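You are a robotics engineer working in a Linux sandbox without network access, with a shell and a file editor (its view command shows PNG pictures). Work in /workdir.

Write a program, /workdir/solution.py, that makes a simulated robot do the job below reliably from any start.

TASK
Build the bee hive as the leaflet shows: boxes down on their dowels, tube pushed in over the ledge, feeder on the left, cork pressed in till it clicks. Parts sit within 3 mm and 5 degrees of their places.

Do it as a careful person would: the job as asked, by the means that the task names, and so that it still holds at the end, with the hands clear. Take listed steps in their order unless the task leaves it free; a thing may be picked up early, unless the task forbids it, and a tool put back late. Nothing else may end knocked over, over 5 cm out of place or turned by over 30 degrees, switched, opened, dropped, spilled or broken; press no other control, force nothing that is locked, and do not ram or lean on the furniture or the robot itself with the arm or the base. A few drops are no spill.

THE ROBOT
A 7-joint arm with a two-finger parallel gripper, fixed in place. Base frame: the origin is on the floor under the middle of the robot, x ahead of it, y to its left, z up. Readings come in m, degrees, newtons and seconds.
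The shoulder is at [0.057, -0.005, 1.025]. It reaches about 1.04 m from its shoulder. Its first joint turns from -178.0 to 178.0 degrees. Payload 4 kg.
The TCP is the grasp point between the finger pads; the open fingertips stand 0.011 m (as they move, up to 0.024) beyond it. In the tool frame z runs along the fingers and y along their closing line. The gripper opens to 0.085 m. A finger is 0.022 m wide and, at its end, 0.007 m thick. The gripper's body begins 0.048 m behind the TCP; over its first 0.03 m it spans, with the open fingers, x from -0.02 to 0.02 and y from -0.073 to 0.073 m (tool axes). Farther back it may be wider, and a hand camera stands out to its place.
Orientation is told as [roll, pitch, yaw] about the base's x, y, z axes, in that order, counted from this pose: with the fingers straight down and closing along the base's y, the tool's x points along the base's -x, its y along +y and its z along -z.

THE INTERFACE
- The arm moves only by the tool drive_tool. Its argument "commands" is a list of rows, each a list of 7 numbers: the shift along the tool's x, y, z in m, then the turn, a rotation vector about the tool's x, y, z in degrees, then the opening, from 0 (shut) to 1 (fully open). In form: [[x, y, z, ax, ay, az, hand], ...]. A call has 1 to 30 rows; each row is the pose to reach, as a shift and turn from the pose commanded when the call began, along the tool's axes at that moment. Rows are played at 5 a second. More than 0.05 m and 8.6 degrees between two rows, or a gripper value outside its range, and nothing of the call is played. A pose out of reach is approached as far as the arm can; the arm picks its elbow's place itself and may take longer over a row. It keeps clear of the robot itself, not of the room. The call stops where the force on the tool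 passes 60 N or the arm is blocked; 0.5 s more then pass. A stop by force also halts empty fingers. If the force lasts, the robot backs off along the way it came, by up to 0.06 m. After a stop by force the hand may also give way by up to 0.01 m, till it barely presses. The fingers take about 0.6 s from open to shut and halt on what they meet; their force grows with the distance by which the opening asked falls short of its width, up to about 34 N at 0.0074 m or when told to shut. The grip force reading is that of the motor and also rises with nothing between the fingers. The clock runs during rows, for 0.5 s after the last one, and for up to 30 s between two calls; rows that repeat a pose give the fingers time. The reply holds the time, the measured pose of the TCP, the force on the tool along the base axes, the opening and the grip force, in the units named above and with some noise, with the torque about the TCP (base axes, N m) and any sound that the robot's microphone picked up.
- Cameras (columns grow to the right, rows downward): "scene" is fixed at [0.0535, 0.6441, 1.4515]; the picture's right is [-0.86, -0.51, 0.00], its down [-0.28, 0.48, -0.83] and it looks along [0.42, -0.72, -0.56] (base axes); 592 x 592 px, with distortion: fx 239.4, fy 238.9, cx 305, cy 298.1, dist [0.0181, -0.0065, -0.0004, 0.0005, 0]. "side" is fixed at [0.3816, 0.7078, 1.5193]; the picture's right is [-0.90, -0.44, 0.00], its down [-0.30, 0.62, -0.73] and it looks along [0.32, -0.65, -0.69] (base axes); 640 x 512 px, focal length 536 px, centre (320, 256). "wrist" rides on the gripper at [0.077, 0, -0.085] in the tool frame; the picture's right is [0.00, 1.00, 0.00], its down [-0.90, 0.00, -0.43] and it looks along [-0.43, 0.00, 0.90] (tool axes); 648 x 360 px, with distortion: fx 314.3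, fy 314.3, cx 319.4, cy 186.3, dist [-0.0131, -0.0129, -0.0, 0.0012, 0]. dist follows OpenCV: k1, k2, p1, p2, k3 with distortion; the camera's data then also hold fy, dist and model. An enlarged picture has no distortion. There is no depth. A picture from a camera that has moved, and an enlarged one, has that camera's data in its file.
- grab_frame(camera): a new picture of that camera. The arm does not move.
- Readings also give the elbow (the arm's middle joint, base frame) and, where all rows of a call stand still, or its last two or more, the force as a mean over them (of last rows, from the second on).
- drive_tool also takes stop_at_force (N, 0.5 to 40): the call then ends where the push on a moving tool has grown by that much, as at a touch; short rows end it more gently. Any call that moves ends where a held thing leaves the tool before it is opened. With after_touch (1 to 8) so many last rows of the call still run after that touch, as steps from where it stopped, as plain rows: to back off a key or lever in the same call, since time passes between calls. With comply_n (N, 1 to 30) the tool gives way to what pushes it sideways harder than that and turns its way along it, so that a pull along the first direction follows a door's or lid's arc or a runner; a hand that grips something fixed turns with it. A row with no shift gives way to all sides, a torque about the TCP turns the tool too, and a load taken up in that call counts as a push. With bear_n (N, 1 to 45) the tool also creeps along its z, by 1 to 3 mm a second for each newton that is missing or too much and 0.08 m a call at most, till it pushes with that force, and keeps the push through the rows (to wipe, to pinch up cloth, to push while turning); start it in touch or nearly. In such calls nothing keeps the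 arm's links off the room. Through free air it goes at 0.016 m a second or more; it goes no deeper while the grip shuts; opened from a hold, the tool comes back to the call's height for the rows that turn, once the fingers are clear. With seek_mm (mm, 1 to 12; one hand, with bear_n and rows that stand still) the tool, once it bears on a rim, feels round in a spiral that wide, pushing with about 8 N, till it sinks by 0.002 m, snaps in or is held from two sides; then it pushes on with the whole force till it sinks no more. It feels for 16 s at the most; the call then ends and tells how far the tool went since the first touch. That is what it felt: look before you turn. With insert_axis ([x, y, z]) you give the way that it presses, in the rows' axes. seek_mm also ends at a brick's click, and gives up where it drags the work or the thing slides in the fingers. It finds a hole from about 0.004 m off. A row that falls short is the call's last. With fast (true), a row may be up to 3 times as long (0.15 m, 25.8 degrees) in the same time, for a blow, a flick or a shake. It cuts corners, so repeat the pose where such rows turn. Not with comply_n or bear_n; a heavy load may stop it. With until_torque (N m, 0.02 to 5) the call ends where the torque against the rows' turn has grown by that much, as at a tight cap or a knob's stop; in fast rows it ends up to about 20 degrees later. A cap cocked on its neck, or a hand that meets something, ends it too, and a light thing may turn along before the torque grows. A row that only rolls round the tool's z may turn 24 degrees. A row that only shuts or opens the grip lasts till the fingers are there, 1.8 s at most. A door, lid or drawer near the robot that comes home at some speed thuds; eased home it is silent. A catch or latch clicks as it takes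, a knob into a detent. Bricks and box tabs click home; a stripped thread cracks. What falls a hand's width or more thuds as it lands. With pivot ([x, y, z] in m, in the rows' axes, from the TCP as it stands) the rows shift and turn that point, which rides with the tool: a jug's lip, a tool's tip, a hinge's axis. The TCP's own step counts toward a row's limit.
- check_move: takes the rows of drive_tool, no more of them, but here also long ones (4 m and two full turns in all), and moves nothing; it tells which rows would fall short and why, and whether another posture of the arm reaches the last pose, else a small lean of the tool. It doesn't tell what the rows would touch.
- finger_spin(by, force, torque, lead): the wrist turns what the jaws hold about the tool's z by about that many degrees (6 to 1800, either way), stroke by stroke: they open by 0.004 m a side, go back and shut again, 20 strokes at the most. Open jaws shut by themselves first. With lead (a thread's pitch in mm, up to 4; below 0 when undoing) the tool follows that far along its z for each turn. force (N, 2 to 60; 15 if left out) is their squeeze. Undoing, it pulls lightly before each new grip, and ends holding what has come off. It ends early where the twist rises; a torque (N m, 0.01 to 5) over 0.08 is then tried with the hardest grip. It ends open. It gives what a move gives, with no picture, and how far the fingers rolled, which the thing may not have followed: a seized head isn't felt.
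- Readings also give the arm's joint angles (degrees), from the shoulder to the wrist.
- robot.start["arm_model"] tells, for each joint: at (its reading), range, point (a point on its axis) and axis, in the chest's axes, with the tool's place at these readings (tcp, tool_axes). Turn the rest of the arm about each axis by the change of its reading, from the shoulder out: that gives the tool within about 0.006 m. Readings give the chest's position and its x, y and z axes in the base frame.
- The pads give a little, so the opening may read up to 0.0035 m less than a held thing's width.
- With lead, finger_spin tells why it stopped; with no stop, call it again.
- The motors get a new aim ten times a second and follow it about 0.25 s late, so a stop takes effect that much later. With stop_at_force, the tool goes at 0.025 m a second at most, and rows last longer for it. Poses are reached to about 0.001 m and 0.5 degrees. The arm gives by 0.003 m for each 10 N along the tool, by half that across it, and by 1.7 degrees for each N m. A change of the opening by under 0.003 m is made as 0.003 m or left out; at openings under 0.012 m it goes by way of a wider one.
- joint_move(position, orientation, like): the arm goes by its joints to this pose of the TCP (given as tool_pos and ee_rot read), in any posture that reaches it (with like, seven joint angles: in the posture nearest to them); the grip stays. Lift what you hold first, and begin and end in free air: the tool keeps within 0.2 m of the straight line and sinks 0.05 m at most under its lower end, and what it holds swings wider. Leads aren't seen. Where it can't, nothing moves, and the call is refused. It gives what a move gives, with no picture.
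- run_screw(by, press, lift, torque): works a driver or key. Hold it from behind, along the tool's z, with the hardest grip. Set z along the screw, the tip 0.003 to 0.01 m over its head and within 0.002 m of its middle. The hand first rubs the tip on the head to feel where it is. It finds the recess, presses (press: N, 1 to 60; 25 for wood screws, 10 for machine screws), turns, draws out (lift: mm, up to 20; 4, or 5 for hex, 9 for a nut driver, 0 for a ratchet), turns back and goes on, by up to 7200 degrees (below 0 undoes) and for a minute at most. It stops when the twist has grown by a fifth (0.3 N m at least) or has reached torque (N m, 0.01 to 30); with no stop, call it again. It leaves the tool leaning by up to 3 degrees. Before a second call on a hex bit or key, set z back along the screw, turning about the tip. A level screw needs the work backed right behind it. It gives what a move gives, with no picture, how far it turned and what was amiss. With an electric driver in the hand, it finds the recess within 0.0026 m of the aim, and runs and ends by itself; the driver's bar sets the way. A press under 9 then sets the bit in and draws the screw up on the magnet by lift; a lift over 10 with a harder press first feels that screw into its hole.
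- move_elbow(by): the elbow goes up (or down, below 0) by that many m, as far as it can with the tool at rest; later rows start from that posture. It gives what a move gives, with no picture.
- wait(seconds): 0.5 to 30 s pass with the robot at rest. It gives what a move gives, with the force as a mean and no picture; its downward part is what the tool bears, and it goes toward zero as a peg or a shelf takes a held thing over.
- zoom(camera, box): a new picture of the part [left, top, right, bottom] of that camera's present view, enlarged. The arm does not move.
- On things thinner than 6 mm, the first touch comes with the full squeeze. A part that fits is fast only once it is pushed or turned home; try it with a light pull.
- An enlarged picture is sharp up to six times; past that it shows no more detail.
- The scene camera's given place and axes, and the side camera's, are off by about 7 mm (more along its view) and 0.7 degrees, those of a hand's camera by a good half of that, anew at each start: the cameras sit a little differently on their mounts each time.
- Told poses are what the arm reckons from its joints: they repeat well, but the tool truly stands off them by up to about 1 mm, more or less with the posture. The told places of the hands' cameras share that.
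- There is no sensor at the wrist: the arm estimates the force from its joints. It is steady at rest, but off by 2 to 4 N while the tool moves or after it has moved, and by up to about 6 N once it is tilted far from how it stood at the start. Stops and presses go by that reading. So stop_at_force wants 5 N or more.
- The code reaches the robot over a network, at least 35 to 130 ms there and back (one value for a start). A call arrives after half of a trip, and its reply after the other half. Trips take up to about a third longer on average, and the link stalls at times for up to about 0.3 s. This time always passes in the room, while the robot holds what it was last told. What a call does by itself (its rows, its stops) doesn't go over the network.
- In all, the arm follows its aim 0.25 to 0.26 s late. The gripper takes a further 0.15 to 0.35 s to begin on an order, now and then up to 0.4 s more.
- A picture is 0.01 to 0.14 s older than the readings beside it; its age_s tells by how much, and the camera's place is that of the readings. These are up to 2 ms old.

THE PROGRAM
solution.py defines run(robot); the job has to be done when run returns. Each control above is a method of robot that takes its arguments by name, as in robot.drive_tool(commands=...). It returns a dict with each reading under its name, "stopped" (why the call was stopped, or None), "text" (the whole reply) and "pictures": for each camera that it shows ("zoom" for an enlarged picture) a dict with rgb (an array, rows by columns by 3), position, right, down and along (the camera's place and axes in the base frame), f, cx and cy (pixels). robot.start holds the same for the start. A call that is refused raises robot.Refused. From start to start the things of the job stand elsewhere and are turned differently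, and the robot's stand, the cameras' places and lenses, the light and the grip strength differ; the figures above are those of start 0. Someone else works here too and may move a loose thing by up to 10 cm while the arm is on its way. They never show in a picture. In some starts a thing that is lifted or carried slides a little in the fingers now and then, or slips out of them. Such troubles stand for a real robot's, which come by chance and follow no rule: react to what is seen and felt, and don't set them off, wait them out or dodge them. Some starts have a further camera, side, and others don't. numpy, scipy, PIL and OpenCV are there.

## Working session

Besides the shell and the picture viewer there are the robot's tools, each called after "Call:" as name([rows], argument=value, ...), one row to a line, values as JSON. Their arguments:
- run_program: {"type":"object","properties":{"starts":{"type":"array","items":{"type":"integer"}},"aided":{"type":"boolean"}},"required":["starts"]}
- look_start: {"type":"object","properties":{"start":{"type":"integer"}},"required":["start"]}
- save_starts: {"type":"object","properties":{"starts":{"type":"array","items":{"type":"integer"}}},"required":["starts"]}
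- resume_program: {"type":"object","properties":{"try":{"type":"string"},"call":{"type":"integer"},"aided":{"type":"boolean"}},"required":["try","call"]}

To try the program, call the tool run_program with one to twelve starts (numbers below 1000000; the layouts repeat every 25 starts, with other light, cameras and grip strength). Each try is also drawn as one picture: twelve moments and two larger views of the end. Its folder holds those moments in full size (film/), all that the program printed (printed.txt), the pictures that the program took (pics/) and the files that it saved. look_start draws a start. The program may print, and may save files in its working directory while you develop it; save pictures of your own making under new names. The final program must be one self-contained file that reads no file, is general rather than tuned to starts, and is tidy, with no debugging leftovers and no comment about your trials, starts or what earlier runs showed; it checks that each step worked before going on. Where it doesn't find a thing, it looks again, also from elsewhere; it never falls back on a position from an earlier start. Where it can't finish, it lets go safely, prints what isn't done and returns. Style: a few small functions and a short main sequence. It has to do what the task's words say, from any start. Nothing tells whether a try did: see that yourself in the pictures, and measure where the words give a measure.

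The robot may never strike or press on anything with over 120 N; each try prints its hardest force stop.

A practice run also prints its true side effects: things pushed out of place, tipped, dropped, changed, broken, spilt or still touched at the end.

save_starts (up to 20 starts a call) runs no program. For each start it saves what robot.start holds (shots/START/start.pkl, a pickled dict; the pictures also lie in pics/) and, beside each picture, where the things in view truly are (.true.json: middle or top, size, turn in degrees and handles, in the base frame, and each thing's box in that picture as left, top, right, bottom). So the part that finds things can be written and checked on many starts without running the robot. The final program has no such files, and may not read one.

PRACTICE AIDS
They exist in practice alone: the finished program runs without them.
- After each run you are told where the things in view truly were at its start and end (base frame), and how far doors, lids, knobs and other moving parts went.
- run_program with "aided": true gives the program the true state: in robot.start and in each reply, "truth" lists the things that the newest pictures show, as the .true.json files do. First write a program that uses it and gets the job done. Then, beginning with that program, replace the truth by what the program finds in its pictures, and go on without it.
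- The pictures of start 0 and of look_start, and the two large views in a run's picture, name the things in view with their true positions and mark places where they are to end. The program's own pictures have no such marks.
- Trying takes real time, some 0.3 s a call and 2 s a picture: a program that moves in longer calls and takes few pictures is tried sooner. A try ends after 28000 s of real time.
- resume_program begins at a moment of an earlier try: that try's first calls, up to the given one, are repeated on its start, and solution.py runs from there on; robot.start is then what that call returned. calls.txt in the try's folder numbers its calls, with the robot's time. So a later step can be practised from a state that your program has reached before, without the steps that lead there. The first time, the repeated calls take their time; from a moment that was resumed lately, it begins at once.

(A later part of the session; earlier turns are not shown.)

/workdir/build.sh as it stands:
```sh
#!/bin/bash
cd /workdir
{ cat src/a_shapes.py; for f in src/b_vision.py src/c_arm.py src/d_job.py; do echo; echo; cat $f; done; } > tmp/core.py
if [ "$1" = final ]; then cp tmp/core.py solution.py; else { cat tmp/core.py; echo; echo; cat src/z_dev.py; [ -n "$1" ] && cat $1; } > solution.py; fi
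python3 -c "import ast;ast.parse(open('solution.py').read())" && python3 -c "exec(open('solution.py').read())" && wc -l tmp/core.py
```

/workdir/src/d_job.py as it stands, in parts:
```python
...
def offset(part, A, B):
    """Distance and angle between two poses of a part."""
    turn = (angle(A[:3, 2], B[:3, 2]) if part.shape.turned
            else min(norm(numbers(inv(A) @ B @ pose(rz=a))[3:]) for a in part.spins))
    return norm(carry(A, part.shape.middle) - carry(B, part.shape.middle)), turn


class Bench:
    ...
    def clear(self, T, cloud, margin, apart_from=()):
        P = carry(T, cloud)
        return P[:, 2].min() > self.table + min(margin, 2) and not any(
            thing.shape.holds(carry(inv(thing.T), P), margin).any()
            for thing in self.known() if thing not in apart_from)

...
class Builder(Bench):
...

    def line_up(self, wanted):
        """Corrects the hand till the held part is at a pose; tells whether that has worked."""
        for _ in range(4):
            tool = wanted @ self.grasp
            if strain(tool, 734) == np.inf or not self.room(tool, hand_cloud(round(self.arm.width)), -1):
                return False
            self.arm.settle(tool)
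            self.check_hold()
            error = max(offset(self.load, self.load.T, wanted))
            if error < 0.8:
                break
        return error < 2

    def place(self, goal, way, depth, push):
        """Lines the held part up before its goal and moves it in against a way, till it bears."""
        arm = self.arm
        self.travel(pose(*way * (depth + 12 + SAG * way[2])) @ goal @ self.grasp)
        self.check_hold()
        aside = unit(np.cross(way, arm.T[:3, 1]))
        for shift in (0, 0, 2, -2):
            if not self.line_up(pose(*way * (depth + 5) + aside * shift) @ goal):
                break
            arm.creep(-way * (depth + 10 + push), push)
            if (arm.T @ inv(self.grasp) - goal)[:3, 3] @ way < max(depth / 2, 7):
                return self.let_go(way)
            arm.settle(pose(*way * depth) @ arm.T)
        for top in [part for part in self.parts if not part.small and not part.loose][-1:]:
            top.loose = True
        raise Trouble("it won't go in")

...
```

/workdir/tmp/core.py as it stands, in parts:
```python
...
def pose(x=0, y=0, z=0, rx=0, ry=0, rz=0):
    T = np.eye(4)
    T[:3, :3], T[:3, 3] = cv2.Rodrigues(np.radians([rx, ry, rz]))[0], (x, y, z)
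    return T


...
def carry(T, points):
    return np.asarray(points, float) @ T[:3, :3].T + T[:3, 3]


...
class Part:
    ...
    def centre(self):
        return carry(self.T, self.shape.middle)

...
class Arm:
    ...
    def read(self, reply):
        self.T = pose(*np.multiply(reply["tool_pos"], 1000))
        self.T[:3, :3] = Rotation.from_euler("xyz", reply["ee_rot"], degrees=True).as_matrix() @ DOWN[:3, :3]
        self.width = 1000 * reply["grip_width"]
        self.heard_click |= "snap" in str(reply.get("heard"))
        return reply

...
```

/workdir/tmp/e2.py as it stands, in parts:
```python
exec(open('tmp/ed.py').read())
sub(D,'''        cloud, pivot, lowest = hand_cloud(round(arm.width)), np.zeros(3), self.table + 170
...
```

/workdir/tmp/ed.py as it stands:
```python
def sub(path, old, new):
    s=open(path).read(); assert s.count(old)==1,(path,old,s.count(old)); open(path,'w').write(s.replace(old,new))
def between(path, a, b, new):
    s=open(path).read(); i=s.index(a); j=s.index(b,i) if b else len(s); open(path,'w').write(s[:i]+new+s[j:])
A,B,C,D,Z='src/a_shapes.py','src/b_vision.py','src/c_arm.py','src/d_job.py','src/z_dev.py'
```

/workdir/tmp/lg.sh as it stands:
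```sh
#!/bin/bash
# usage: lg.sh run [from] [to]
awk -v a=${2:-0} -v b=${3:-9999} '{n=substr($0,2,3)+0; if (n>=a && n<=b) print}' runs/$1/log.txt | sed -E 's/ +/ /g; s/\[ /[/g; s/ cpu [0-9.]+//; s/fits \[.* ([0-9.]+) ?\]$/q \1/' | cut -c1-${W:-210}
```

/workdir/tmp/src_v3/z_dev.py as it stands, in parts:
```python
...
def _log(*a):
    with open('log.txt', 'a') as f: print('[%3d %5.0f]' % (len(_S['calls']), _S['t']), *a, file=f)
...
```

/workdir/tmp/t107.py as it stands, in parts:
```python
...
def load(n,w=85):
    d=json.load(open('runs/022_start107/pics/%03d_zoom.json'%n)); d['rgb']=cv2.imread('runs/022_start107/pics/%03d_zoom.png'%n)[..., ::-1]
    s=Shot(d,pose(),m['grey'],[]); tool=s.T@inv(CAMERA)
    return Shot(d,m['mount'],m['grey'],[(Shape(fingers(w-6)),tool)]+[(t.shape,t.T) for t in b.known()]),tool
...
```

```bash
cd /workdir; W=250 tmp/lg.sh 024_start116 100 185 | grep -v -e recognise -e check_neigh; grep -h -e "drive_tool" runs/024_*/log.txt | grep -o "heard: .*" | sort | uniq -c
```

```text
[108 240] drive_tool {} pos [0.6725, 0.1835, 0.8198] F [0.2, -3.2, 0.4] M [0.57, 0.1, -0.07] w 0.0 STOP stopped in row 4: the held thing left the tool; the commanded pose is now the measured one
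[108 240] pick TROUBLE the arm stopped short (stopped in row 4: the held thing left the tool; the commanded pose is now the measured one) q 0.89
[117 256] locate brood box at [729.55 198.41 741. -0.04 -0.06 104.01] off goal [160.21 158.37 -80.21 -0.04 -0.06 104.01] err [-0.48 0.4 1.5 ] yawerr -180.0 tilt 0 q 0.96
[118 256] plan brood box final True grasp 0 w20 pick 0.5 [671. 184. 790. 0. -0. 104.] place 0.0 [569. -20. 870. 0. 0. 180.] fits []
[127 285] pick width 20.1 q 0.87
[131 291] check_hold change [0.49 0.59 1.78 0.29 -0.59 -0.15] off goal [0.63 -0.93 28.73 -1.09 0.14 -179.85] w 20.1 err [-0.67 0.07 1.44] yawerr -179.9 tilt 1 q 0.86
[133 294] check_hold change [-0.22 -0.14 1.44 0.57 -0.08 0.12] off goal [-0.69 -0.2 15.47 -0.11 0.72 -179.97] w 20.1 err [-0.32 -0.4 1.18] yawerr -180.0 tilt 1 q 0.84
[135 297] check_hold change [-0.02 -0.11 -1.61 -0.58 0.13 -0.05] off goal [0.01 0.14 17.46 0.09 -0.51 -179.82] w 20.1 err [-0.69 0.36 2.17] yawerr -179.8 tilt 1 q 0.87
[137 300] check_hold change [-0.07 0.03 1.29 0.46 0.26 -0.08] off goal [-0.68 -0.39 14.54 0.49 0.2 -179.73] w 20.1 err [-0.51 -0.42 1.25] yawerr -179.7 tilt 1 q 0.82
[139 302] check_hold change [0.35 0.19 2.36 -0.19 -0.5 0.08] off goal [0.37 -0.04 13.39 0.92 0.08 179.68] w 20.1 err [0.02 0.03 1.1 ] yawerr -179.3 tilt 1 q 0.86
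[144 317] drive_tool {'stop_at_force': 8} pos [0.6724, 0.1853, 0.7945] F [-0.9, 0.4, -0.3] M [-0.04, -0.16, 0.04] w 0.0201 STOP stopped in row 22: touch as the tool got
[151 329] locate nest box at [570.06 39.69 770.51 0.02 0.05 0.01] off goal [0.72 -0.35 -0.71 0.02 0.05 0.02] err [-0.92 -0.32 1.01] yawerr 0.0 tilt 0 q 0.93
[154 333] locate brood box at [730.05 198.39 740.98 -0.04 -0.06 103.91] off goal [160.71 158.35 -80.23 -0.04 -0.06 103.91] err [-0.99 0.38 1.48] yawerr 179.9 tilt 0 q 0.9
[155 333] plan brood box final True grasp 0 w20 pick 1.0 [744. 140. 790. 0. -0. 194.] place 0.4 [629. 40. 870. -0. 0. 270.] fits []
[164 359] pick width 20.1 q 0.9
[168 364] check_hold change [0.75 -0.31 0.71 0.59 -0.19 -0.12] off goal [-1.6 0.87 30.03 -1.09 -0.46 -179.97] w 20.1 err [0.1 0.07 0.74] yawerr -180.0 tilt 0 q 0.84
[170 367] check_hold change [-0.01 0.02 0.14 -0.04 -0.01 -0.04] off goal [-0.16 -0.63 16.51 0.07 -0.01 -179.94] w 20.1 err [0.15 -0.58 1.22] yawerr -179.9 tilt 1 q 0.84
[172 370] check_hold change [-0.1 -0.02 0.02 0.05 -0.01 -0. ] off goal [0.69 -0.04 15.63 -0. -0.03 -179.94] w 20.1 err [0.03 0.02 1.34] yawerr -179.9 tilt 1 q 0.84
[173 377] drive_tool {'stop_at_force': 8} pos [0.6304, 0.0393, 0.8702] F [-0.4, -1.0, 1.3] M [0.1, 0.15, 0.09] w 0.0201 STOP stopped in row 23: touch as the tool got
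[179 386] locate brood box at [569.64 40.16 821.03 -0.49 -0.12 179.89] off goal [0.31 0.11 -0.18 -0.49 -0.12 179.9 ] err [-0.53 0.12 1.53] yawerr 179.9 tilt 0 q 0.93
[182 391] locate lower honey box at [701.77 -117.43 740.74 -0.05 -0.01 110.42] off goal [132.44 -157.48 -130.47 -0.05 -0.01 110.43] err [-0.25 0.57 0.74] yawerr 0.4 tilt 0 q 0.91
[183 391] plan lower honey box final True grasp 0 w20 pick 0.1 [646. -138. 774. -0. -0. 110.] place 0.0 [569. -20. 905. 0. 0. 180.] fits []
      5 heard: snap | stopped in row 20: touch as the tool got
      5 heard: snap | stopped in row 21: touch as the tool got
      2 heard: snap | stopped in row 22: touch as the tool got
      1 heard: thud | stopped in row 20: the held thing left the tool; the commanded pose is now the measured one
```

```bash
cd /workdir; cat > tmp/e3.py <<'E'
exec(open('tmp/ed.py').read())
sub(D,'''    def line_up(self, wanted):
        """Corrects the hand till the held part is at a pose; tells whether that has worked."""
''','''    def line_up(self, wanted, way):
        """Corrects the hand till the held part is at a pose, or nearly so along a way; tells whether it is."""
''')
sub(D,'''            error = max(offset(self.load, self.load.T, wanted))
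''','''            along = way * ((self.load.centre - carry(wanted, self.load.shape.middle)) @ way)
            error = max(offset(self.load, pose(*-0.65 * along) @ self.load.T, wanted))
''')
sub(D,'self.line_up(pose(*way * (depth + 5) + aside * shift) @ goal):','self.line_up(pose(*way * (depth + 5) + aside * shift) @ goal, way):')
E
python3 tmp/e3.py; cat > tmp/sab2.py <<'E'

# ---- practice only: falsify the belief, as if the part had been moved
_rng2 = np.random.default_rng()
_plan3, _DONE = Builder.plan, set()
def _plan4(self, part):
    if part.name not in _DONE and part.centre[2] < self.table + 50:
        _DONE.add(part.name)
        for _ in range(20 if _rng2.random() < 0.6 else 0):
            d, a = _rng2.uniform(15, 100), _rng2.uniform(0, 6.3); c = pose(*part.centre)
            T = pose(d * np.cos(a), d * np.sin(a)) @ c @ pose(rz=_rng2.uniform(-12, 12)) @ inv(c) @ part.T
            if self.clear(pose(z=3) @ T, part.shape.points, 5, [part]):
                _log('SHIFT', part.name, (carry(T, part.shape.middle) - part.centre).round()); part.T = T; break
    return _plan3(self, part)
Builder.plan = _plan4
E
./build.sh tmp/sab2.py
```

```text
1072 tmp/core.py
```

Call:
run_program(starts=[124,125,126,127,128,129,130,131,132,133], aided=true)

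```text
start 124: the program ran to its end; ended at 650 s after 314 calls; force stops 0; side effects: none; picture: runs/025_start124/film.png
truly, at the start (base frame, m): blue nest box middle [0.632, 0.199, 0.77], turned -8.0 degrees; green brood box middle [0.802, 0.192, 0.77], turned -179.0 degrees; yellow honey box middle [0.627, -0.205, 0.763], turned -104.0 degrees; yellow honey box middle [0.89, -0.127, 0.763], turned -80.0 degrees; red hive lid middle [0.626, -0.429, 0.759], turned -53.0 degrees; syrup feeder middle [0.809, 0.352, 0.77], turned 151.0 degrees; bamboo entrance tube middle [0.546, 0.325, 0.75], turned -92.0 degrees; cork middle [0.612, 0.341, 0.755], turned 45.0 degrees
truly, at the end (base frame, m): blue nest box middle [0.67, -0.01, 0.8], turned -90.0 degrees; green brood box middle [0.67, -0.01, 0.85], turned 90.0 degrees; yellow honey box middle [0.67, -0.01, 0.928], turned -90.0 degrees; yellow honey box middle [0.669, -0.01, 0.893], turned -90.0 degrees; red hive lid middle [0.67, -0.011, 0.959], turned -90.0 degrees; syrup feeder middle [0.669, 0.025, 0.974], turned -164.0 degrees; bamboo entrance tube middle [0.599, -0.01, 0.795], turned -88.0 degrees; cork middle [0.67, -0.047, 0.963], turned -51.0 degrees
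entrance tube: it has been moved
entrance tube: it is not where it was
upper honey box: it has been moved
lid: it has been moved
The hive is built.
built 8 calls 314 time 650.0 cpu 208

start 125: the program ran to its end; ended at 749 s after 375 calls; force stops 0; side effects: none; picture: runs/025_start125/film.png
truly, at the start (base frame, m): blue nest box middle [0.596, 0.2, 0.77], turned 6.0 degrees; green brood box middle [0.793, 0.2, 0.77], turned 106.0 degrees; yellow honey box middle [0.616, -0.23, 0.763], turned 23.0 degrees; yellow honey box middle [0.908, -0.071, 0.763], turned -13.0 degrees; red hive lid middle [0.601, -0.442, 0.759], turned -73.0 degrees; syrup feeder middle [0.754, 0.426, 0.77], turned -166.0 degrees; bamboo entrance tube middle [0.535, 0.337, 0.75], turned -60.0 degrees; cork middle [0.617, 0.361, 0.755], turned -57.0 degrees; feeder block middle [0.72, 0.33, 0.751], turned -90.0 degrees
truly, at the end (base frame, m): blue nest box middle [0.67, -0.01, 0.8], turned -90.0 degrees; green brood box middle [0.67, -0.011, 0.85], turned 90.0 degrees; yellow honey box middle [0.67, -0.01, 0.928], turned 90.0 degrees; yellow honey box middle [0.67, -0.011, 0.893], turned -90.0 degrees; red hive lid middle [0.67, -0.01, 0.959], turned -90.0 degrees; syrup feeder middle [0.67, 0.026, 0.974], turned 104.0 degrees; bamboo entrance tube middle [0.599, -0.011, 0.795], turned -88.0 degrees; cork middle [0.67, -0.046, 0.963], turned 116.0 degrees
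entrance tube: it has been moved
upper honey box: it has been moved
lid: the arm stopped short (stopped in row 6: the held thing left the tool; the commanded pose is now the measured one)
cork: the arm stopped short (stopped in row 5: the held thing left the tool; the commanded pose is now the measured one)
feeder: it has been moved
feeder: it is not where it was
The hive is built.
built 8 calls 375 time 749.2 cpu 244

start 126: the program ran to its end; ended at 731 s after 353 calls; force stops 0; side effects: none; picture: runs/025_start126/film.png
truly, at the start (base frame, m): blue nest box middle [0.628, 0.206, 0.77], turned 92.0 degrees; green brood box middle [0.861, 0.221, 0.77], turned -136.0 degrees; yellow honey box middle [0.631, -0.13, 0.763], turned 2.0 degrees; yellow honey box middle [0.876, -0.119, 0.763], turned -12.0 degrees; red hive lid middle [0.649, -0.344, 0.759], turned 175.0 degrees; syrup feeder middle [0.607, 0.47, 0.77], turned 48.0 degrees; bamboo entrance tube middle [0.633, 0.396, 0.75], turned -71.0 degrees; cork middle [0.701, 0.343, 0.755], turned -133.0 degrees
truly, at the end (base frame, m): blue nest box middle [0.72, 0.04, 0.8], turned -90.0 degrees; green brood box middle [0.72, 0.04, 0.85], turned -90.0 degrees; yellow honey box middle [0.72, 0.039, 0.928], turned -90.0 degrees; yellow honey box middle [0.72, 0.039, 0.893], turned -90.0 degrees; red hive lid middle [0.72, 0.039, 0.959], turned -90.0 degrees; syrup feeder middle [0.721, 0.075, 0.974], turned 62.0 degrees; bamboo entrance tube middle [0.65, 0.039, 0.795], turned -88.0 degrees; cork middle [0.72, 0.003, 0.963], turned -98.0 degrees
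nest box: it has been moved
entrance tube: it has been moved
upper honey box: it has been moved
cork: it has been moved
cork: it is not where it was
The hive is built.
built 8 calls 353 time 730.9 cpu 233

start 127: the program ran to its end; ended at 1115 s after 516 calls; force stops 0; side effects: none; picture: runs/025_start127/film.png
truly, at the start (base frame, m): blue nest box middle [0.522, 0.223, 0.77], turned -92.0 degrees; green brood box middle [0.709, 0.208, 0.77], turned -86.0 degrees; yellow honey box middle [0.534, -0.199, 0.763], turned -83.0 degrees; yellow honey box middle [0.804, -0.171, 0.763], turned -140.0 degrees; red hive lid middle [0.604, -0.384, 0.759], turned -178.0 degrees; syrup feeder middle [0.784, 0.342, 0.77], turned 57.0 degrees; bamboo entrance tube middle [0.564, 0.343, 0.75], turned -105.0 degrees; cork middle [0.646, 0.445, 0.755], turned -118.0 degrees
truly, at the end (base frame, m): blue nest box middle [0.621, -0.01, 0.8], turned -90.0 degrees; green brood box middle [0.621, -0.009, 0.85], turned 90.0 degrees; yellow honey box middle [0.621, -0.01, 0.928], turned -90.0 degrees; yellow honey box middle [0.621, -0.01, 0.893], turned -90.0 degrees; red hive lid middle [0.621, -0.01, 0.959], turned -90.0 degrees; syrup feeder middle [0.621, 0.026, 0.974], turned -80.0 degrees; bamboo entrance tube middle [0.55, -0.01, 0.795], turned -89.0 degrees; cork middle [0.621, -0.046, 0.963], turned -109.0 degrees
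nest box: it has been moved
nest box: the arm stopped short (stopped in row 4: the held thing left the tool; the commanded pose is now the measured one)
entrance tube: it has been moved
entrance tube: it is not where it was
entrance tube: the arm stopped short (stopped in row 10: the held thing left the tool; the commanded pose is now the measured one)
brood box: it has been moved
brood box: the arm stopped short (stopped in row 4: the held thing left the tool; the commanded pose is now the measured one)
brood box: the arm stopped short (stopped in row 3: the held thing left the tool; the commanded pose is now the measured one)
upper honey box: it has been moved
upper honey box: the arm stopped short (stopped in row 6: the held thing left the tool; the commanded pose is now the measured one)
feeder: the arm stopped short (stopped in row 12: the held thing left the tool; the commanded pose is now the measured one)
feeder: the arm stopped short (stopped in row 4: the held thing left the tool; the commanded pose is now the measured one)
The hive is built.
built 8 calls 516 time 1115.4 cpu 419

start 128: the program ran to its end; ended at 645 s after 312 calls; force stops 0; side effects: none; picture: runs/025_start128/film.png
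truly, at the start (base frame, m): blue nest box middle [0.565, 0.238, 0.77], turned 111.0 degrees; green brood box middle [0.794, 0.245, 0.77], turned 18.0 degrees; yellow honey box middle [0.573, -0.14, 0.763], turned -1.0 degrees; yellow honey box middle [0.81, -0.135, 0.763], turned 26.0 degrees; red hive lid middle [0.644, -0.42, 0.759], turned -59.0 degrees; syrup feeder middle [0.637, 0.448, 0.77], turned 56.0 degrees; bamboo entrance tube middle [0.541, 0.391, 0.75], turned -70.0 degrees; cork middle [0.613, 0.367, 0.755], turned -81.0 degrees
truly, at the end (base frame, m): blue nest box middle [0.67, 0.04, 0.8], turned -90.0 degrees; green brood box middle [0.671, 0.04, 0.85], turned 90.0 degrees; yellow honey box middle [0.67, 0.04, 0.928], turned 90.0 degrees; yellow honey box middle [0.67, 0.04, 0.893], turned 90.0 degrees; red hive lid middle [0.671, 0.04, 0.959], turned -90.0 degrees; syrup feeder middle [0.671, 0.077, 0.974], turned 71.0 degrees; bamboo entrance tube middle [0.6, 0.04, 0.795], turned -89.0 degrees; cork middle [0.671, 0.004, 0.963], turned -51.0 degrees
nest box: it has been moved
feeder: it has been moved
feeder: it is not where it was
The hive is built.
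built 8 calls 312 time 645.1 cpu 203

start 129: the program ran to its end; ended at 677 s after 332 calls; force stops 0; side effects: none; picture: runs/025_start129/film.png
truly, at the start (base frame, m): blue nest box middle [0.578, 0.266, 0.77], turned 5.0 degrees; green brood box middle [0.765, 0.275, 0.77], turned -81.0 degrees; yellow honey box middle [0.612, -0.104, 0.763], turned -83.0 degrees; yellow honey box middle [0.845, -0.144, 0.763], turned -9.0 degrees; red hive lid middle [0.642, -0.32, 0.759], turned -159.0 degrees; syrup feeder middle [0.729, 0.532, 0.77], turned -104.0 degrees; bamboo entrance tube middle [0.556, 0.456, 0.75], turned -117.0 degrees; cork middle [0.557, 0.396, 0.755], turned 39.0 degrees
truly, at the end (base frame, m): blue nest box middle [0.67, 0.09, 0.8], turned -90.0 degrees; green brood box middle [0.67, 0.09, 0.85], turned -90.0 degrees; yellow honey box middle [0.67, 0.09, 0.928], turned -90.0 degrees; yellow honey box middle [0.67, 0.09, 0.893], turned 90.0 degrees; red hive lid middle [0.67, 0.09, 0.959], turned -90.0 degrees; syrup feeder middle [0.67, 0.126, 0.974], turned -90.0 degrees; bamboo entrance tube middle [0.599, 0.089, 0.795], turned -89.0 degrees; cork middle [0.67, 0.054, 0.963], turned 81.0 degrees
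nest box: it has been moved
entrance tube: it has been moved
entrance tube: it is not where it was
brood box: it has been moved
cork: it has been moved
The hive is built.
built 8 calls 332 time 676.7 cpu 214

start 130: the program ran to its end; ended at 911 s after 427 calls; force stops 0; side effects: none; picture: runs/025_start130/film.png
truly, at the start (base frame, m): blue nest box middle [0.522, 0.248, 0.77], turned 104.0 degrees; green brood box middle [0.704, 0.255, 0.77], turned -81.0 degrees; yellow honey box middle [0.542, -0.154, 0.763], turned -73.0 degrees; yellow honey box middle [0.834, 0.01, 0.763], turned 75.0 degrees; red hive lid middle [0.587, -0.372, 0.759], turned 93.0 degrees; syrup feeder middle [0.67, 0.38, 0.776], turned -90.0 degrees; bamboo entrance tube middle [0.524, 0.374, 0.75], turned -122.0 degrees; cork middle [0.705, 0.454, 0.755], turned -63.0 degrees
truly, at the end (base frame, m): blue nest box middle [0.621, 0.04, 0.8], turned -90.0 degrees; green brood box middle [0.621, 0.04, 0.85], turned -90.0 degrees; yellow honey box middle [0.62, 0.039, 0.928], turned -90.0 degrees; yellow honey box middle [0.62, 0.039, 0.893], turned 90.0 degrees; red hive lid middle [0.62, 0.039, 0.959], turned -90.0 degrees; syrup feeder middle [0.62, 0.076, 0.974], turned -46.0 degrees; bamboo entrance tube middle [0.55, 0.04, 0.795], turned -88.0 degrees; cork middle [0.62, 0.003, 0.963], turned -41.0 degrees
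nest box: it has been moved
nest box: it is not where it was
entrance tube: it has been moved
entrance tube: it is not where it was
brood box: it has been moved
lower honey box: it has been moved
lower honey box: it is not where it was
upper honey box: it has been moved
lid: it has been moved
feeder: it has been moved
feeder: it is not where it was
The hive is built.
built 8 calls 427 time 910.5 cpu 352

start 131: the program ran to its end; ended at 826 s after 374 calls; force stops 0; side effects: none; picture: runs/025_start131/film.png
truly, at the start (base frame, m): blue nest box middle [0.473, 0.229, 0.77], turned -77.0 degrees; green brood box middle [0.697, 0.232, 0.77], turned -87.0 degrees; yellow honey box middle [0.484, -0.163, 0.763], turned 102.0 degrees; yellow honey box middle [0.715, -0.125, 0.763], turned -16.0 degrees; red hive lid middle [0.633, -0.374, 0.759], turned 156.0 degrees; syrup feeder middle [0.504, 0.503, 0.77], turned -176.0 degrees; bamboo entrance tube middle [0.524, 0.423, 0.75], turned -97.0 degrees; cork middle [0.464, 0.39, 0.755], turned -101.0 degrees; feeder block middle [0.62, 0.38, 0.751], turned -90.0 degrees
truly, at the end (base frame, m): blue nest box middle [0.57, 0.04, 0.8], turned -90.0 degrees; green brood box middle [0.57, 0.04, 0.85], turned -90.0 degrees; yellow honey box middle [0.57, 0.04, 0.928], turned 90.0 degrees; yellow honey box middle [0.57, 0.04, 0.893], turned 90.0 degrees; red hive lid middle [0.57, 0.04, 0.959], turned -90.0 degrees; syrup feeder middle [0.57, 0.076, 0.974], turned -127.0 degrees; bamboo entrance tube middle [0.5, 0.039, 0.795], turned -88.0 degrees; cork middle [0.57, 0.004, 0.963], turned -82.0 degrees
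nest box: it has been moved
entrance tube: it has been moved
lower honey box: it has been moved
lower honey box: it is not where it was
upper honey box: it has been moved
lid: it has been moved
cork: it has been moved
feeder: it has been moved
The hive is built.
built 8 calls 374 time 826.1 cpu 297

start 132: the program ran to its end; ended at 842 s after 404 calls; force stops 0; side effects: none; picture: runs/025_start132/film.png
truly, at the start (base frame, m): blue nest box middle [0.472, 0.306, 0.77], turned -114.0 degrees; green brood box middle [0.661, 0.273, 0.77], turned -97.0 degrees; yellow honey box middle [0.507, -0.138, 0.763], turned -81.0 degrees; yellow honey box middle [0.785, -0.029, 0.763], turned -106.0 degrees; red hive lid middle [0.502, -0.378, 0.759], turned 47.0 degrees; syrup feeder middle [0.629, 0.496, 0.77], turned 64.0 degrees; bamboo entrance tube middle [0.428, 0.462, 0.75], turned -102.0 degrees; cork middle [0.526, 0.436, 0.755], turned 163.0 degrees
truly, at the end (base frame, m): blue nest box middle [0.571, 0.09, 0.8], turned -90.0 degrees; green brood box middle [0.571, 0.09, 0.85], turned -90.0 degrees; yellow honey box middle [0.57, 0.09, 0.928], turned -90.0 degrees; yellow honey box middle [0.57, 0.09, 0.893], turned 90.0 degrees; red hive lid middle [0.57, 0.09, 0.959], turned -90.0 degrees; syrup feeder middle [0.57, 0.127, 0.974], turned 79.0 degrees; bamboo entrance tube middle [0.5, 0.09, 0.795], turned -89.0 degrees; cork middle [0.57, 0.054, 0.963], turned -179.0 degrees
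nest box: it has been moved
entrance tube: it has been moved
entrance tube: it is not where it was
lower honey box: the arm stopped short (stopped in row 4: the held thing left the tool; the commanded pose is now the measured one)
lid: it has been moved
feeder: it has been moved
feeder: it is not where it was
The hive is built.
built 8 calls 404 time 842.3 cpu 300

start 133: the program ran to its end; ended at 835 s after 392 calls; force stops 0; side effects: none; picture: runs/025_start133/film.png
truly, at the start (base frame, m): blue nest box middle [0.515, 0.322, 0.77], turned -84.0 degrees; green brood box middle [0.774, 0.268, 0.77], turned 45.0 degrees; yellow honey box middle [0.57, -0.125, 0.763], turned 77.0 degrees; yellow honey box middle [0.851, 0.027, 0.763], turned 71.0 degrees; red hive lid middle [0.697, -0.329, 0.759], turned 48.0 degrees; syrup feeder middle [0.754, 0.484, 0.77], turned -60.0 degrees; bamboo entrance tube middle [0.524, 0.431, 0.75], turned -93.0 degrees; cork middle [0.476, 0.53, 0.755], turned 78.0 degrees; feeder block middle [0.67, 0.43, 0.751], turned -90.0 degrees
truly, at the end (base frame, m): blue nest box middle [0.62, 0.09, 0.8], turned -90.0 degrees; green brood box middle [0.62, 0.089, 0.85], turned 90.0 degrees; yellow honey box middle [0.62, 0.089, 0.928], turned 90.0 degrees; yellow honey box middle [0.619, 0.089, 0.893], turned 90.0 degrees; red hive lid middle [0.62, 0.089, 0.959], turned -90.0 degrees; syrup feeder middle [0.62, 0.125, 0.974], turned -31.0 degrees; bamboo entrance tube middle [0.55, 0.089, 0.795], turned -88.0 degrees; cork middle [0.62, 0.053, 0.963], turned 79.0 degrees
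entrance tube: it has been moved
entrance tube: it is not where it was
brood box: it has been moved
lower honey box: it has been moved
lower honey box: it is not where it was
upper honey box: it has been moved
lid: it has been moved
lid: it is not where it was
The hive is built.
built 8 calls 392 time 834.8 cpu 302
```

```bash
cd /workdir; tail -2 tmp/exp.py; { cat tmp/sab.py; echo "PROB = {'nest box': 0.3, 'entrance tube': 0.5, 'brood box': 0.3, 'lower honey box': 0.2, 'upper honey box': 0.2, 'lid': 0.3, 'cork': 0.9, 'feeder': 0.9}"; } > tmp/exp.py; ./build.sh tmp/exp.py
```

```text
Arm.play = _play2
PROB = {'nest box': .5, 'entrance tube': .5, 'brood box': .4, 'lower honey box': .3, 'upper honey box': .3, 'lid': .5, 'cork': .8, 'feeder': .8}
1072 tmp/core.py
```

Call:
run_program(starts=[134,135,136,137,138,139,140,141,142,143], aided=true)

```text
start 134: the program ran to its end; ended at 918 s after 437 calls; force stops 0; side effects: none; picture: runs/026_start134/film.png
truly, at the start (base frame, m): blue nest box middle [0.463, 0.307, 0.77], turned -1.0 degrees; green brood box middle [0.666, 0.26, 0.77], turned -104.0 degrees; yellow honey box middle [0.539, -0.175, 0.763], turned -92.0 degrees; yellow honey box middle [0.784, -0.032, 0.763], turned -129.0 degrees; red hive lid middle [0.572, -0.399, 0.759], turned 134.0 degrees; syrup feeder middle [0.705, 0.402, 0.757], turned -151.0 degrees; bamboo entrance tube middle [0.428, 0.455, 0.75], turned -80.0 degrees; cork middle [0.527, 0.462, 0.755], turned 111.0 degrees
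truly, at the end (base frame, m): blue nest box middle [0.57, 0.09, 0.8], turned -90.0 degrees; green brood box middle [0.57, 0.09, 0.85], turned -90.0 degrees; yellow honey box middle [0.57, 0.09, 0.928], turned -90.0 degrees; yellow honey box middle [0.57, 0.09, 0.893], turned -90.0 degrees; red hive lid middle [0.57, 0.089, 0.959], turned -90.0 degrees; syrup feeder middle [0.57, 0.125, 0.974], turned -167.0 degrees; bamboo entrance tube middle [0.499, 0.09, 0.795], turned -88.0 degrees; cork middle [0.57, 0.053, 0.963], turned 88.0 degrees
nest box: dropped on purpose
cork: dropped on purpose
feeder: dropped on purpose
The hive is built.
built 8 calls 437 time 917.8 cpu 346

start 135: the program ran to its end; ended at 1934 s after 645 calls; force stops 0; side effects: none; picture: runs/026_start135/film.png
truly, at the start (base frame, m): blue nest box middle [0.529, 0.316, 0.77], turned 82.0 degrees; green brood box middle [0.706, 0.347, 0.77], turned -90.0 degrees; yellow honey box middle [0.561, -0.071, 0.763], turned -163.0 degrees; yellow honey box middle [0.769, 0.02, 0.763], turned 159.0 degrees; red hive lid middle [0.657, -0.361, 0.759], turned -38.0 degrees; syrup feeder middle [0.722, 0.56, 0.77], turned 12.0 degrees; bamboo entrance tube middle [0.48, 0.459, 0.75], turned -104.0 degrees; cork middle [0.61, 0.517, 0.755], turned -102.0 degrees
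truly, at the end (base frame, m): blue nest box middle [0.619, 0.14, 0.8], turned -90.0 degrees; green brood box middle [0.619, 0.14, 0.85], turned -90.0 degrees; yellow honey box middle [0.711, -0.103, 0.763], turned -165.0 degrees; yellow honey box middle [0.62, 0.14, 0.893], turned -90.0 degrees; red hive lid middle [0.657, -0.361, 0.759], turned -38.0 degrees; syrup feeder middle [0.722, 0.56, 0.77], turned 12.0 degrees; bamboo entrance tube middle [0.549, 0.141, 0.795], turned -89.0 degrees; cork middle [0.61, 0.517, 0.755], turned -102.0 degrees
entrance tube: it has been moved
entrance tube: it is not where it was
entrance tube: dropped on purpose
upper honey box: dropped on purpose
upper honey box: not found: upper honey box
upper honey box: not found: upper honey box
upper honey box: not found: upper honey box
upper honey box: not found: upper honey box
upper honey box: not found: upper honey box
upper honey box: not found: upper honey box
upper honey box: not found: upper honey box
Not done: upper honey box, lid, cork, feeder, the cork's click
built 4 calls 645 time 1934.0 cpu 1290

start 136: the program ran to its end; ended at 1139 s after 495 calls; force stops 0; side effects: hive tube on the floor; picture: runs/026_start136/film.png
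truly, at the start (base frame, m): blue nest box middle [0.53, 0.258, 0.77], turned -91.0 degrees; green brood box middle [0.788, 0.187, 0.77], turned -65.0 degrees; yellow honey box middle [0.539, -0.176, 0.763], turned -176.0 degrees; yellow honey box middle [0.86, -0.123, 0.763], turned 119.0 degrees; red hive lid middle [0.589, -0.397, 0.759], turned -94.0 degrees; syrup feeder middle [0.638, 0.324, 0.77], turned 104.0 degrees; bamboo entrance tube middle [0.535, 0.361, 0.75], turned -85.0 degrees; cork middle [0.634, 0.471, 0.755], turned 157.0 degrees
truly, at the end (base frame, m): blue nest box middle [0.62, 0.04, 0.8], turned -90.0 degrees; green brood box middle [0.788, 0.187, 0.77], turned -65.0 degrees; yellow honey box middle [0.539, -0.176, 0.763], turned -176.0 degrees; yellow honey box middle [0.86, -0.123, 0.763], turned 119.0 degrees; red hive lid middle [0.589, -0.397, 0.759], turned -94.0 degrees; syrup feeder middle [0.638, 0.324, 0.77], turned 104.0 degrees; bamboo entrance tube middle [0.771, 0.574, 0.011], turned 144.0 degrees; cork middle [0.634, 0.471, 0.755], turned 157.0 degrees
entrance tube: dropped on purpose
entrance tube: not found: entrance tube
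entrance tube: not found: entrance tube
entrance tube: not found: entrance tube
entrance tube: it is not where it was
entrance tube: not found: entrance tube
entrance tube: not found: entrance tube
entrance tube: not found: entrance tube
Not done: entrance tube, brood box, lower honey box, upper honey box, lid, cork, feeder, the cork's click
built 1 calls 495 time 1138.9 cpu 650

start 137: the program ran to its end; ended at 1475 s after 463 calls; force stops 0; side effects: none; picture: runs/026_start137/film.png
truly, at the start (base frame, m): blue nest box middle [0.493, 0.332, 0.77], turned -102.0 degrees; green brood box middle [0.736, 0.271, 0.77], turned 139.0 degrees; yellow honey box middle [0.533, -0.115, 0.763], turned -95.0 degrees; yellow honey box middle [0.741, 0.051, 0.763], turned 157.0 degrees; red hive lid middle [0.668, -0.29, 0.759], turned 96.0 degrees; syrup feeder middle [0.701, 0.483, 0.77], turned 170.0 degrees; bamboo entrance tube middle [0.534, 0.527, 0.75], turned -69.0 degrees; cork middle [0.46, 0.45, 0.755], turned -111.0 degrees
truly, at the end (base frame, m): blue nest box middle [0.57, 0.14, 0.8], turned -90.0 degrees; green brood box middle [0.57, 0.14, 0.85], turned 90.0 degrees; yellow honey box middle [0.57, 0.139, 0.928], turned -90.0 degrees; yellow honey box middle [0.57, 0.14, 0.893], turned -90.0 degrees; red hive lid middle [0.668, -0.29, 0.759], turned 96.0 degrees; syrup feeder middle [0.701, 0.483, 0.77], turned 170.0 degrees; bamboo entrance tube middle [0.499, 0.14, 0.795], turned -88.0 degrees; cork middle [0.46, 0.45, 0.755], turned -111.0 degrees
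upper honey box: dropped on purpose
upper honey box: not found: upper honey box
upper honey box: it is not where it was
upper honey box: it is not where it was
upper honey box: it is not where it was
upper honey box: not found: upper honey box
upper honey box: not found: upper honey box
upper honey box: it is not where it was
Not done: upper honey box, lid, cork, feeder, the cork's click
built 4 calls 463 time 1474.8 cpu 926

start 138: the program ran to its end; ended at 2647 s after 746 calls; force stops 0; side effects: none; picture: runs/026_start138/film.png
truly, at the start (base frame, m): blue nest box middle [0.489, 0.13, 0.77], turned -87.0 degrees; green brood box middle [0.683, 0.122, 0.77], turned 79.0 degrees; yellow honey box middle [0.509, -0.269, 0.763], turned -28.0 degrees; yellow honey box middle [0.77, -0.19, 0.763], turned -83.0 degrees; red hive lid middle [0.625, -0.492, 0.759], turned -121.0 degrees; syrup feeder middle [0.559, 0.389, 0.77], turned 96.0 degrees; bamboo entrance tube middle [0.449, 0.291, 0.75], turned -72.0 degrees; cork middle [0.512, 0.299, 0.755], turned -155.0 degrees; feeder block middle [0.62, 0.28, 0.751], turned -90.0 degrees
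truly, at the end (base frame, m): blue nest box middle [0.57, -0.06, 0.8], turned -90.0 degrees; green brood box middle [0.57, -0.06, 0.85], turned 90.0 degrees; yellow honey box middle [0.569, -0.06, 0.928], turned -90.0 degrees; yellow honey box middle [0.57, -0.06, 0.893], turned -90.0 degrees; red hive lid middle [0.506, -0.26, 0.759], turned 88.0 degrees; syrup feeder middle [0.559, 0.389, 0.77], turned 96.0 degrees; bamboo entrance tube middle [0.499, -0.06, 0.795], turned -88.0 degrees; cork middle [0.512, 0.299, 0.755], turned -155.0 degrees
nest box: it won't go in
lid: dropped on purpose
lid: not found: lid
lid: not found: lid
lid: not found: lid
lid: not found: lid
lid: not found: lid
lid: not found: lid
lid: not found: lid
Not done: lid, cork, feeder, the cork's click
built 5 calls 746 time 2646.6 cpu 1945

start 139: the program ran to its end; ended at 994 s after 457 calls; force stops 0; side effects: none; picture: runs/026_start139/film.png
truly, at the start (base frame, m): blue nest box middle [0.471, 0.216, 0.77], turned -91.0 degrees; green brood box middle [0.746, 0.129, 0.77], turned -93.0 degrees; yellow honey box middle [0.464, -0.2, 0.763], turned -93.0 degrees; yellow honey box middle [0.694, -0.157, 0.763], turned 178.0 degrees; red hive lid middle [0.629, -0.443, 0.759], turned 98.0 degrees; syrup feeder middle [0.543, 0.357, 0.77], turned -3.0 degrees; bamboo entrance tube middle [0.482, 0.429, 0.75], turned -120.0 degrees; cork middle [0.611, 0.504, 0.755], turned 152.0 degrees; feeder block middle [0.62, 0.38, 0.751], turned -90.0 degrees
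truly, at the end (base frame, m): blue nest box middle [0.571, 0.039, 0.8], turned -90.0 degrees; green brood box middle [0.571, 0.039, 0.85], turned -90.0 degrees; yellow honey box middle [0.57, 0.04, 0.928], turned -90.0 degrees; yellow honey box middle [0.57, 0.04, 0.893], turned -90.0 degrees; red hive lid middle [0.571, 0.039, 0.959], turned -90.0 degrees; syrup feeder middle [0.571, 0.075, 0.974], turned -132.0 degrees; bamboo entrance tube middle [0.5, 0.039, 0.795], turned -89.0 degrees; cork middle [0.571, 0.003, 0.963], turned 89.0 degrees
lid: dropped on purpose
cork: dropped on purpose
feeder: dropped on purpose
feeder: the arm stopped short (stopped in row 7: the held thing left the tool; the commanded pose is now the measured one)
The hive is built.
built 8 calls 457 time 993.5 cpu 395

start 140: the program ran to its end; ended at 789 s after 403 calls; force stops 0; side effects: none; picture: runs/026_start140/film.png
truly, at the start (base frame, m): blue nest box middle [0.527, 0.225, 0.77], turned -100.0 degrees; green brood box middle [0.708, 0.242, 0.77], turned -81.0 degrees; yellow honey box middle [0.532, -0.174, 0.763], turned 39.0 degrees; yellow honey box middle [0.778, -0.142, 0.763], turned 20.0 degrees; red hive lid middle [0.595, -0.407, 0.759], turned 170.0 degrees; syrup feeder middle [0.718, 0.481, 0.77], turned -47.0 degrees; bamboo entrance tube middle [0.525, 0.367, 0.75], turned -96.0 degrees; cork middle [0.592, 0.419, 0.755], turned -93.0 degrees
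truly, at the end (base frame, m): blue nest box middle [0.62, 0.04, 0.8], turned -90.0 degrees; green brood box middle [0.62, 0.039, 0.85], turned -90.0 degrees; yellow honey box middle [0.62, 0.04, 0.928], turned 90.0 degrees; yellow honey box middle [0.62, 0.039, 0.893], turned 90.0 degrees; red hive lid middle [0.62, 0.04, 0.959], turned -90.0 degrees; syrup feeder middle [0.62, 0.076, 0.974], turned -94.0 degrees; bamboo entrance tube middle [0.55, 0.04, 0.795], turned -88.0 degrees; cork middle [0.62, 0.004, 0.963], turned -25.0 degrees
nest box: it has been moved
entrance tube: dropped on purpose
lid: dropped on purpose
cork: dropped on purpose
feeder: the arm stopped short (stopped in row 10: the held thing left the tool; the commanded pose is now the measured one)
feeder: dropped on purpose
The hive is built.
built 8 calls 403 time 789.4 cpu 238

start 141: the program ran to its end; ended at 819 s after 390 calls; force stops 0; side effects: none; picture: runs/026_start141/film.png
truly, at the start (base frame, m): blue nest box middle [0.481, 0.245, 0.77], turned 175.0 degrees; green brood box middle [0.73, 0.198, 0.77], turned -166.0 degrees; yellow honey box middle [0.502, -0.153, 0.763], turned -8.0 degrees; yellow honey box middle [0.702, -0.118, 0.763], turned 20.0 degrees; red hive lid middle [0.556, -0.371, 0.759], turned 138.0 degrees; syrup feeder middle [0.612, 0.462, 0.77], turned -132.0 degrees; bamboo entrance tube middle [0.439, 0.417, 0.75], turned -111.0 degrees; cork middle [0.542, 0.41, 0.755], turned -155.0 degrees; feeder block middle [0.62, 0.38, 0.751], turned -90.0 degrees
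truly, at the end (base frame, m): blue nest box middle [0.57, 0.04, 0.8], turned -90.0 degrees; green brood box middle [0.57, 0.041, 0.85], turned 90.0 degrees; yellow honey box middle [0.57, 0.04, 0.928], turned 90.0 degrees; yellow honey box middle [0.57, 0.04, 0.893], turned 90.0 degrees; red hive lid middle [0.571, 0.04, 0.959], turned -90.0 degrees; syrup feeder middle [0.57, 0.077, 0.974], turned -165.0 degrees; bamboo entrance tube middle [0.499, 0.04, 0.795], turned -89.0 degrees; cork middle [0.571, 0.004, 0.963], turned -85.0 degrees
lower honey box: dropped on purpose
lower honey box: the arm stopped short (stopped in row 5: the held thing left the tool; the commanded pose is now the measured one)
lower honey box: the arm stopped short (stopped in row 1: the held thing left the tool; the commanded pose is now the measured one)
cork: dropped on purpose
feeder: dropped on purpose
feeder: it has slipped out
feeder: the arm stopped short (stopped in row 3: the held thing left the tool; the commanded pose is now the measured one)
The hive is built.
built 8 calls 390 time 819.0 cpu 304

start 142: the program ran to its end; ended at 858 s after 388 calls; force stops 0; side effects: none; picture: runs/026_start142/film.png
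truly, at the start (base frame, m): blue nest box middle [0.522, 0.146, 0.77], turned -80.0 degrees; green brood box middle [0.69, 0.148, 0.77], turned 179.0 degrees; yellow honey box middle [0.548, -0.245, 0.763], turned 170.0 degrees; yellow honey box middle [0.796, -0.217, 0.763], turned 123.0 degrees; red hive lid middle [0.631, -0.531, 0.759], turned 149.0 degrees; syrup feeder middle [0.6, 0.385, 0.77], turned -28.0 degrees; bamboo entrance tube middle [0.504, 0.314, 0.75], turned -64.0 degrees; cork middle [0.581, 0.287, 0.755], turned -147.0 degrees; feeder block middle [0.67, 0.28, 0.751], turned -90.0 degrees
truly, at the end (base frame, m): blue nest box middle [0.62, -0.06, 0.8], turned -90.0 degrees; green brood box middle [0.62, -0.059, 0.85], turned 90.0 degrees; yellow honey box middle [0.62, -0.059, 0.928], turned -90.0 degrees; yellow honey box middle [0.62, -0.06, 0.893], turned 90.0 degrees; red hive lid middle [0.621, -0.06, 0.959], turned -90.0 degrees; syrup feeder middle [0.62, -0.024, 0.974], turned -142.0 degrees; bamboo entrance tube middle [0.55, -0.06, 0.795], turned -87.0 degrees; cork middle [0.62, -0.096, 0.963], turned -174.0 degrees
brood box: dropped on purpose
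cork: dropped on purpose
The hive is built.
built 8 calls 388 time 858.2 cpu 362

start 143: the program ran to its end; ended at 1395 s after 497 calls; force stops 0; side effects: none; picture: runs/026_start143/film.png
truly, at the start (base frame, m): blue nest box middle [0.524, 0.271, 0.77], turned -94.0 degrees; green brood box middle [0.716, 0.289, 0.77], turned -101.0 degrees; yellow honey box middle [0.572, -0.111, 0.763], turned -80.0 degrees; yellow honey box middle [0.856, -0.045, 0.763], turned -61.0 degrees; red hive lid middle [0.6, -0.313, 0.759], turned 77.0 degrees; syrup feeder middle [0.763, 0.44, 0.77], turned 44.0 degrees; bamboo entrance tube middle [0.517, 0.479, 0.75], turned -73.0 degrees; cork middle [0.604, 0.393, 0.755], turned -99.0 degrees
truly, at the end (base frame, m): blue nest box middle [0.619, 0.09, 0.8], turned -90.0 degrees; green brood box middle [0.62, 0.09, 0.85], turned -90.0 degrees; yellow honey box middle [0.662, -0.171, 0.763], turned 96.0 degrees; yellow honey box middle [0.62, 0.09, 0.893], turned -90.0 degrees; red hive lid middle [0.6, -0.313, 0.759], turned 77.0 degrees; syrup feeder middle [0.763, 0.44, 0.77], turned 44.0 degrees; bamboo entrance tube middle [0.549, 0.09, 0.795], turned -90.0 degrees; cork middle [0.604, 0.393, 0.755], turned -99.0 degrees
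upper honey box: dropped on purpose
upper honey box: not found: upper honey box
upper honey box: not found: upper honey box
upper honey box: it is not where it was
upper honey box: it is not where it was
upper honey box: not found: upper honey box
upper honey box: it is not where it was
upper honey box: it is not where it was
Not done: upper honey box, lid, cork, feeder, the cork's click
built 4 calls 497 time 1394.8 cpu 884
```

```bash
cd /workdir; grep DROP runs/026_*/log.txt | sed -E 's/runs.026_//; s/.log.txt//; s/array//g' | cut -c1-170; W=200 tmp/lg.sh 026_start138 40 110 | grep -v -e recognise -e check_neigh
```

```text
start134:[ 58   127] DROP nest box at [-73. 151.  40.] -> [(([-71., 158.,  14.]), 13)]
start134:[274   555] DROP cork at [-18. 171.  53.] -> [(([-18., 133., -17.]), 0)]
start134:[371   754] DROP feeder at [ 48. 122.  36.] -> [(([ 54., 138., -15.]), 92)]
start135:[108   225] DROP entrance tube at [-22. 109.  56.] -> [(([-193.,  238.,  -19.]), 13)]
start135:[215   430] DROP upper honey box at [ -33. -115.   36.] -> [(([  92., -243.,   -7.]), 174), (([  1.,  -0., 123.]), 0)]
start136:[ 86   175] DROP entrance tube at [-35.  36.  56.] -> [(([ 152.,  534., -760.]), 175)]
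start137:[172   361] DROP upper honey box at [-0. -0. 35.] -> [(([ -1.,   0., 157.]), 0), (([ -1.,   0., 122.]), 0)]
start138:[267   529] DROP lid at [  14. -111.   30.] -> [(([ -63., -201.,  -11.]), 180)]
start139:[203   429] DROP lid at [  22. -231.   38.] -> [(([  17., -230.,  -11.]), 0)]
start139:[254   540] DROP cork at [ 15. 179.  52.] -> [(([-32.,  99., -15.]), 180)]
start139:[373   807] DROP feeder at [-7. 70. 37.] -> [(([259., 329., -13.]), 92)]
start140:[ 95   191] DROP entrance tube at [-31. 169.  58.] -> [(([-105.,  171.,  -20.]), 23)]
start140:[234   460] DROP lid at [ -14. -231.    1.] -> [(([ -13., -231.,  -12.]), 0)]
start140:[284   563] DROP cork at [ -7. 107.  53.] -> [(([ -7.,  71., 204.]), 0)]
start140:[369   721] DROP feeder at [ 41. 169.  25.] -> [(([ -8., 238., -14.]), 92)]
start141:[139   278] DROP lower honey box at [ 105. -126.   22.] -> [(([ -70., -195.,   -8.]), 0), (([ 104., -162.,   -8.]), 0)]
start141:[263   541] DROP cork at [ -7. 107.  53.] -> [(([ -7.,  71., 204.]), 0)]
start141:[325   658] DROP feeder at [ 6. 52. 33.] -> [(([-26., 179., -14.]), 92)]
start142:[114   224] DROP brood box at [ 65. 193.  30.] -> [(([ 44., 181.,  -1.]), 0)]
start142:[245   504] DROP cork at [-5. 51. 53.] -> [(([ -6.,  69., 204.]), 180)]
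start143:[177   340] DROP upper honey box at [ -28. -114.   35.] -> [(([  42., -260.,   -8.]), 173), (([  0.,   1., 122.]), 0)]
[55 132] locate nest box at [488.13 130.42 739.62 -0.05 0.02 3.49] off goal [-78.8 190.69 -30.29 -0.05 0.02 2.86] err [-0.86 0.45 0.12] yawerr 0.5 tilt 0 q 0.96
[65 145] plan nest box final True grasp 0 w20 pick 0.0 [492. 71. 788. -0. 0. 183.] place 0.0 [570. -119. 819. -0. 0. 181.] fits []
[74 168] pick width 20.0 q 0.86
[79 175] check_hold change [0.18 -0.29 0.94 0.75 0.18 -0.51] off goal [-0.05 0.46 30.77 0.75 0.02 0.48] w 20.0 err [-1.03 0.66 0.17] yawerr 0.1 tilt 0 q 0.79
[81 178] check_hold change [-0.14 0.02 -0.56 -0.28 -0.17 -0.04] off goal [-0.47 -0.65 16.01 -0.03 -0.11 0.02] w 20.0 err [-1.52 -0.05 -0.59] yawerr 0.7 tilt 1 q 0.79
[83 180] check_hold change [0.25 -0.24 1.09 0.48 0.79 0.15] off goal [0.95 0.57 15.81 0.44 -0.91 -0.12] w 20.0 err [-1.53 -0.06 -0.79] yawerr 0.5 tilt 1 q 0.74
[85 183] check_hold change [0.07 0.28 -0.84 -0.48 -0.64 -0.11] off goal [-0.89 -0.25 16.22 -0.63 0.94 0.5 ] w 20.0 err [-1.39 0.68 -0.38] yawerr 0.1 tilt 1 q 0.8
[87 186] check_hold change [-1.09 0.68 -2.59 -1.51 -3.83 -0.25] off goal [-3.59 -1.86 16.96 -1.41 3.69 -0.09] w 20.0 err [-3.61 -0.53 0.29] yawerr 0.5 tilt 0 q 0.74
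[92 197] drive_tool {'stop_at_force': 8} pos [0.4921, 0.0705, 0.7887] F [0.0, 1.4, -1.5] M [-0.34, 0.15, 0.05] w 0.02 STOP stopped in row 19: touch as the tool got
[99 206] locate nest box at [490.81 131.37 739.43 -0.04 0.02 3.45] off goal [-76.11 191.62 -30.47 -0.04 0.02 2.83] err [-1.18 0.39 -0.07] yawerr 0.5 tilt 0 q 0.93
[100 206] plan nest box final True grasp 0 w20 pick 0.0 [487. 191. 788. -0. 0. 183.] place 0.0 [568. 1. 819. -0. 0. 181.] fits []
[109 232] pick width 20.0 q 0.92
```

```bash
cd /workdir; W=170 tmp/lg.sh 026_start137 170 190 | head -50; W=170 tmp/lg.sh 026_start137 190 | grep -B7 -m1 "locate TROUBLE it is not"
```

```text
[172 361] DROP upper honey box at [-0. -0. 35.] -> [(array([-1., 0., 157.]), 0), (array([-1., 0., 122.]), 0)]
[177 367] recognise upper honey box [570. 181.] level 741 0.27
[177 367] recognise upper honey box [570. 178.] level 751 0.29
[177 367] recognise upper honey box [570. 141.] level 872 0.42
[177 367] recognise upper honey box [570. 130.] level 906 0.74
[178 367] recognise upper honey box [570. 196.] level 741 0.66
[178 367] recognise upper honey box [570. 193.] level 751 0.06
[178 367] recognise upper honey box [570. 152.] level 872 0.45
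[178 367] recognise upper honey box [570. 141.] level 906 0.73
[182 386] recognise upper honey box [592. 101.] level 741 0.32
[182 386] recognise upper honey box [591. 104.] level 751 0.85
[182 386] recognise upper honey box [571. 139.] level 872 0.39
[182 386] recognise upper honey box [565. 149.] level 906 0.74
[183 386] recognise upper honey box [601. 87.] level 741 0.27
[183 386] recognise upper honey box [599. 90.] level 751 0.27
[183 386] recognise upper honey box [577. 128.] level 872 0.42
[183 386] recognise upper honey box [571. 139.] level 906 0.74
[187 407] recognise upper honey box [854. -561.] level 741 0.21
[188 407] recognise upper honey box [393. -775.] level 741 0.26
[189 407] recognise upper honey box [593. 261.] level 741 0.62
[189 407] recognise upper honey box [588. 234.] level 771 0.44
[189 407] recognise upper honey box [591. 252.] level 751 0.90
[189 407] recognise upper honey box [571. 142.] level 872 0.49
[189 407] recognise upper honey box [565. 111.] level 906 0.72
[190 407] recognise upper honey box [601. 306.] level 741 0.00
[190 407] recognise upper honey box [586. 228.] level 820 0.82
[190 407] recognise upper honey box [577. 177.] level 872 0.54
[190 407] recognise upper honey box [571. 143.] level 906 0.72
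[251 648] recognise upper honey box [534. 241.] level 771 0.56
[251 648] recognise upper honey box [528. 256.] level 751 0.63
[251 648] recognise upper honey box [547. 205.] level 820 0.60
[251 648] recognise upper honey box [560. 167.] level 872 0.40
[251 648] recognise upper honey box [569. 142.] level 906 0.43
[254 671] recognise upper honey box [560. 276.] level 741 0.12
[254 671] recognise upper honey box [560. 281.] level 786 0.10
[254 671] locate TROUBLE it is not where it was q 0.97
```

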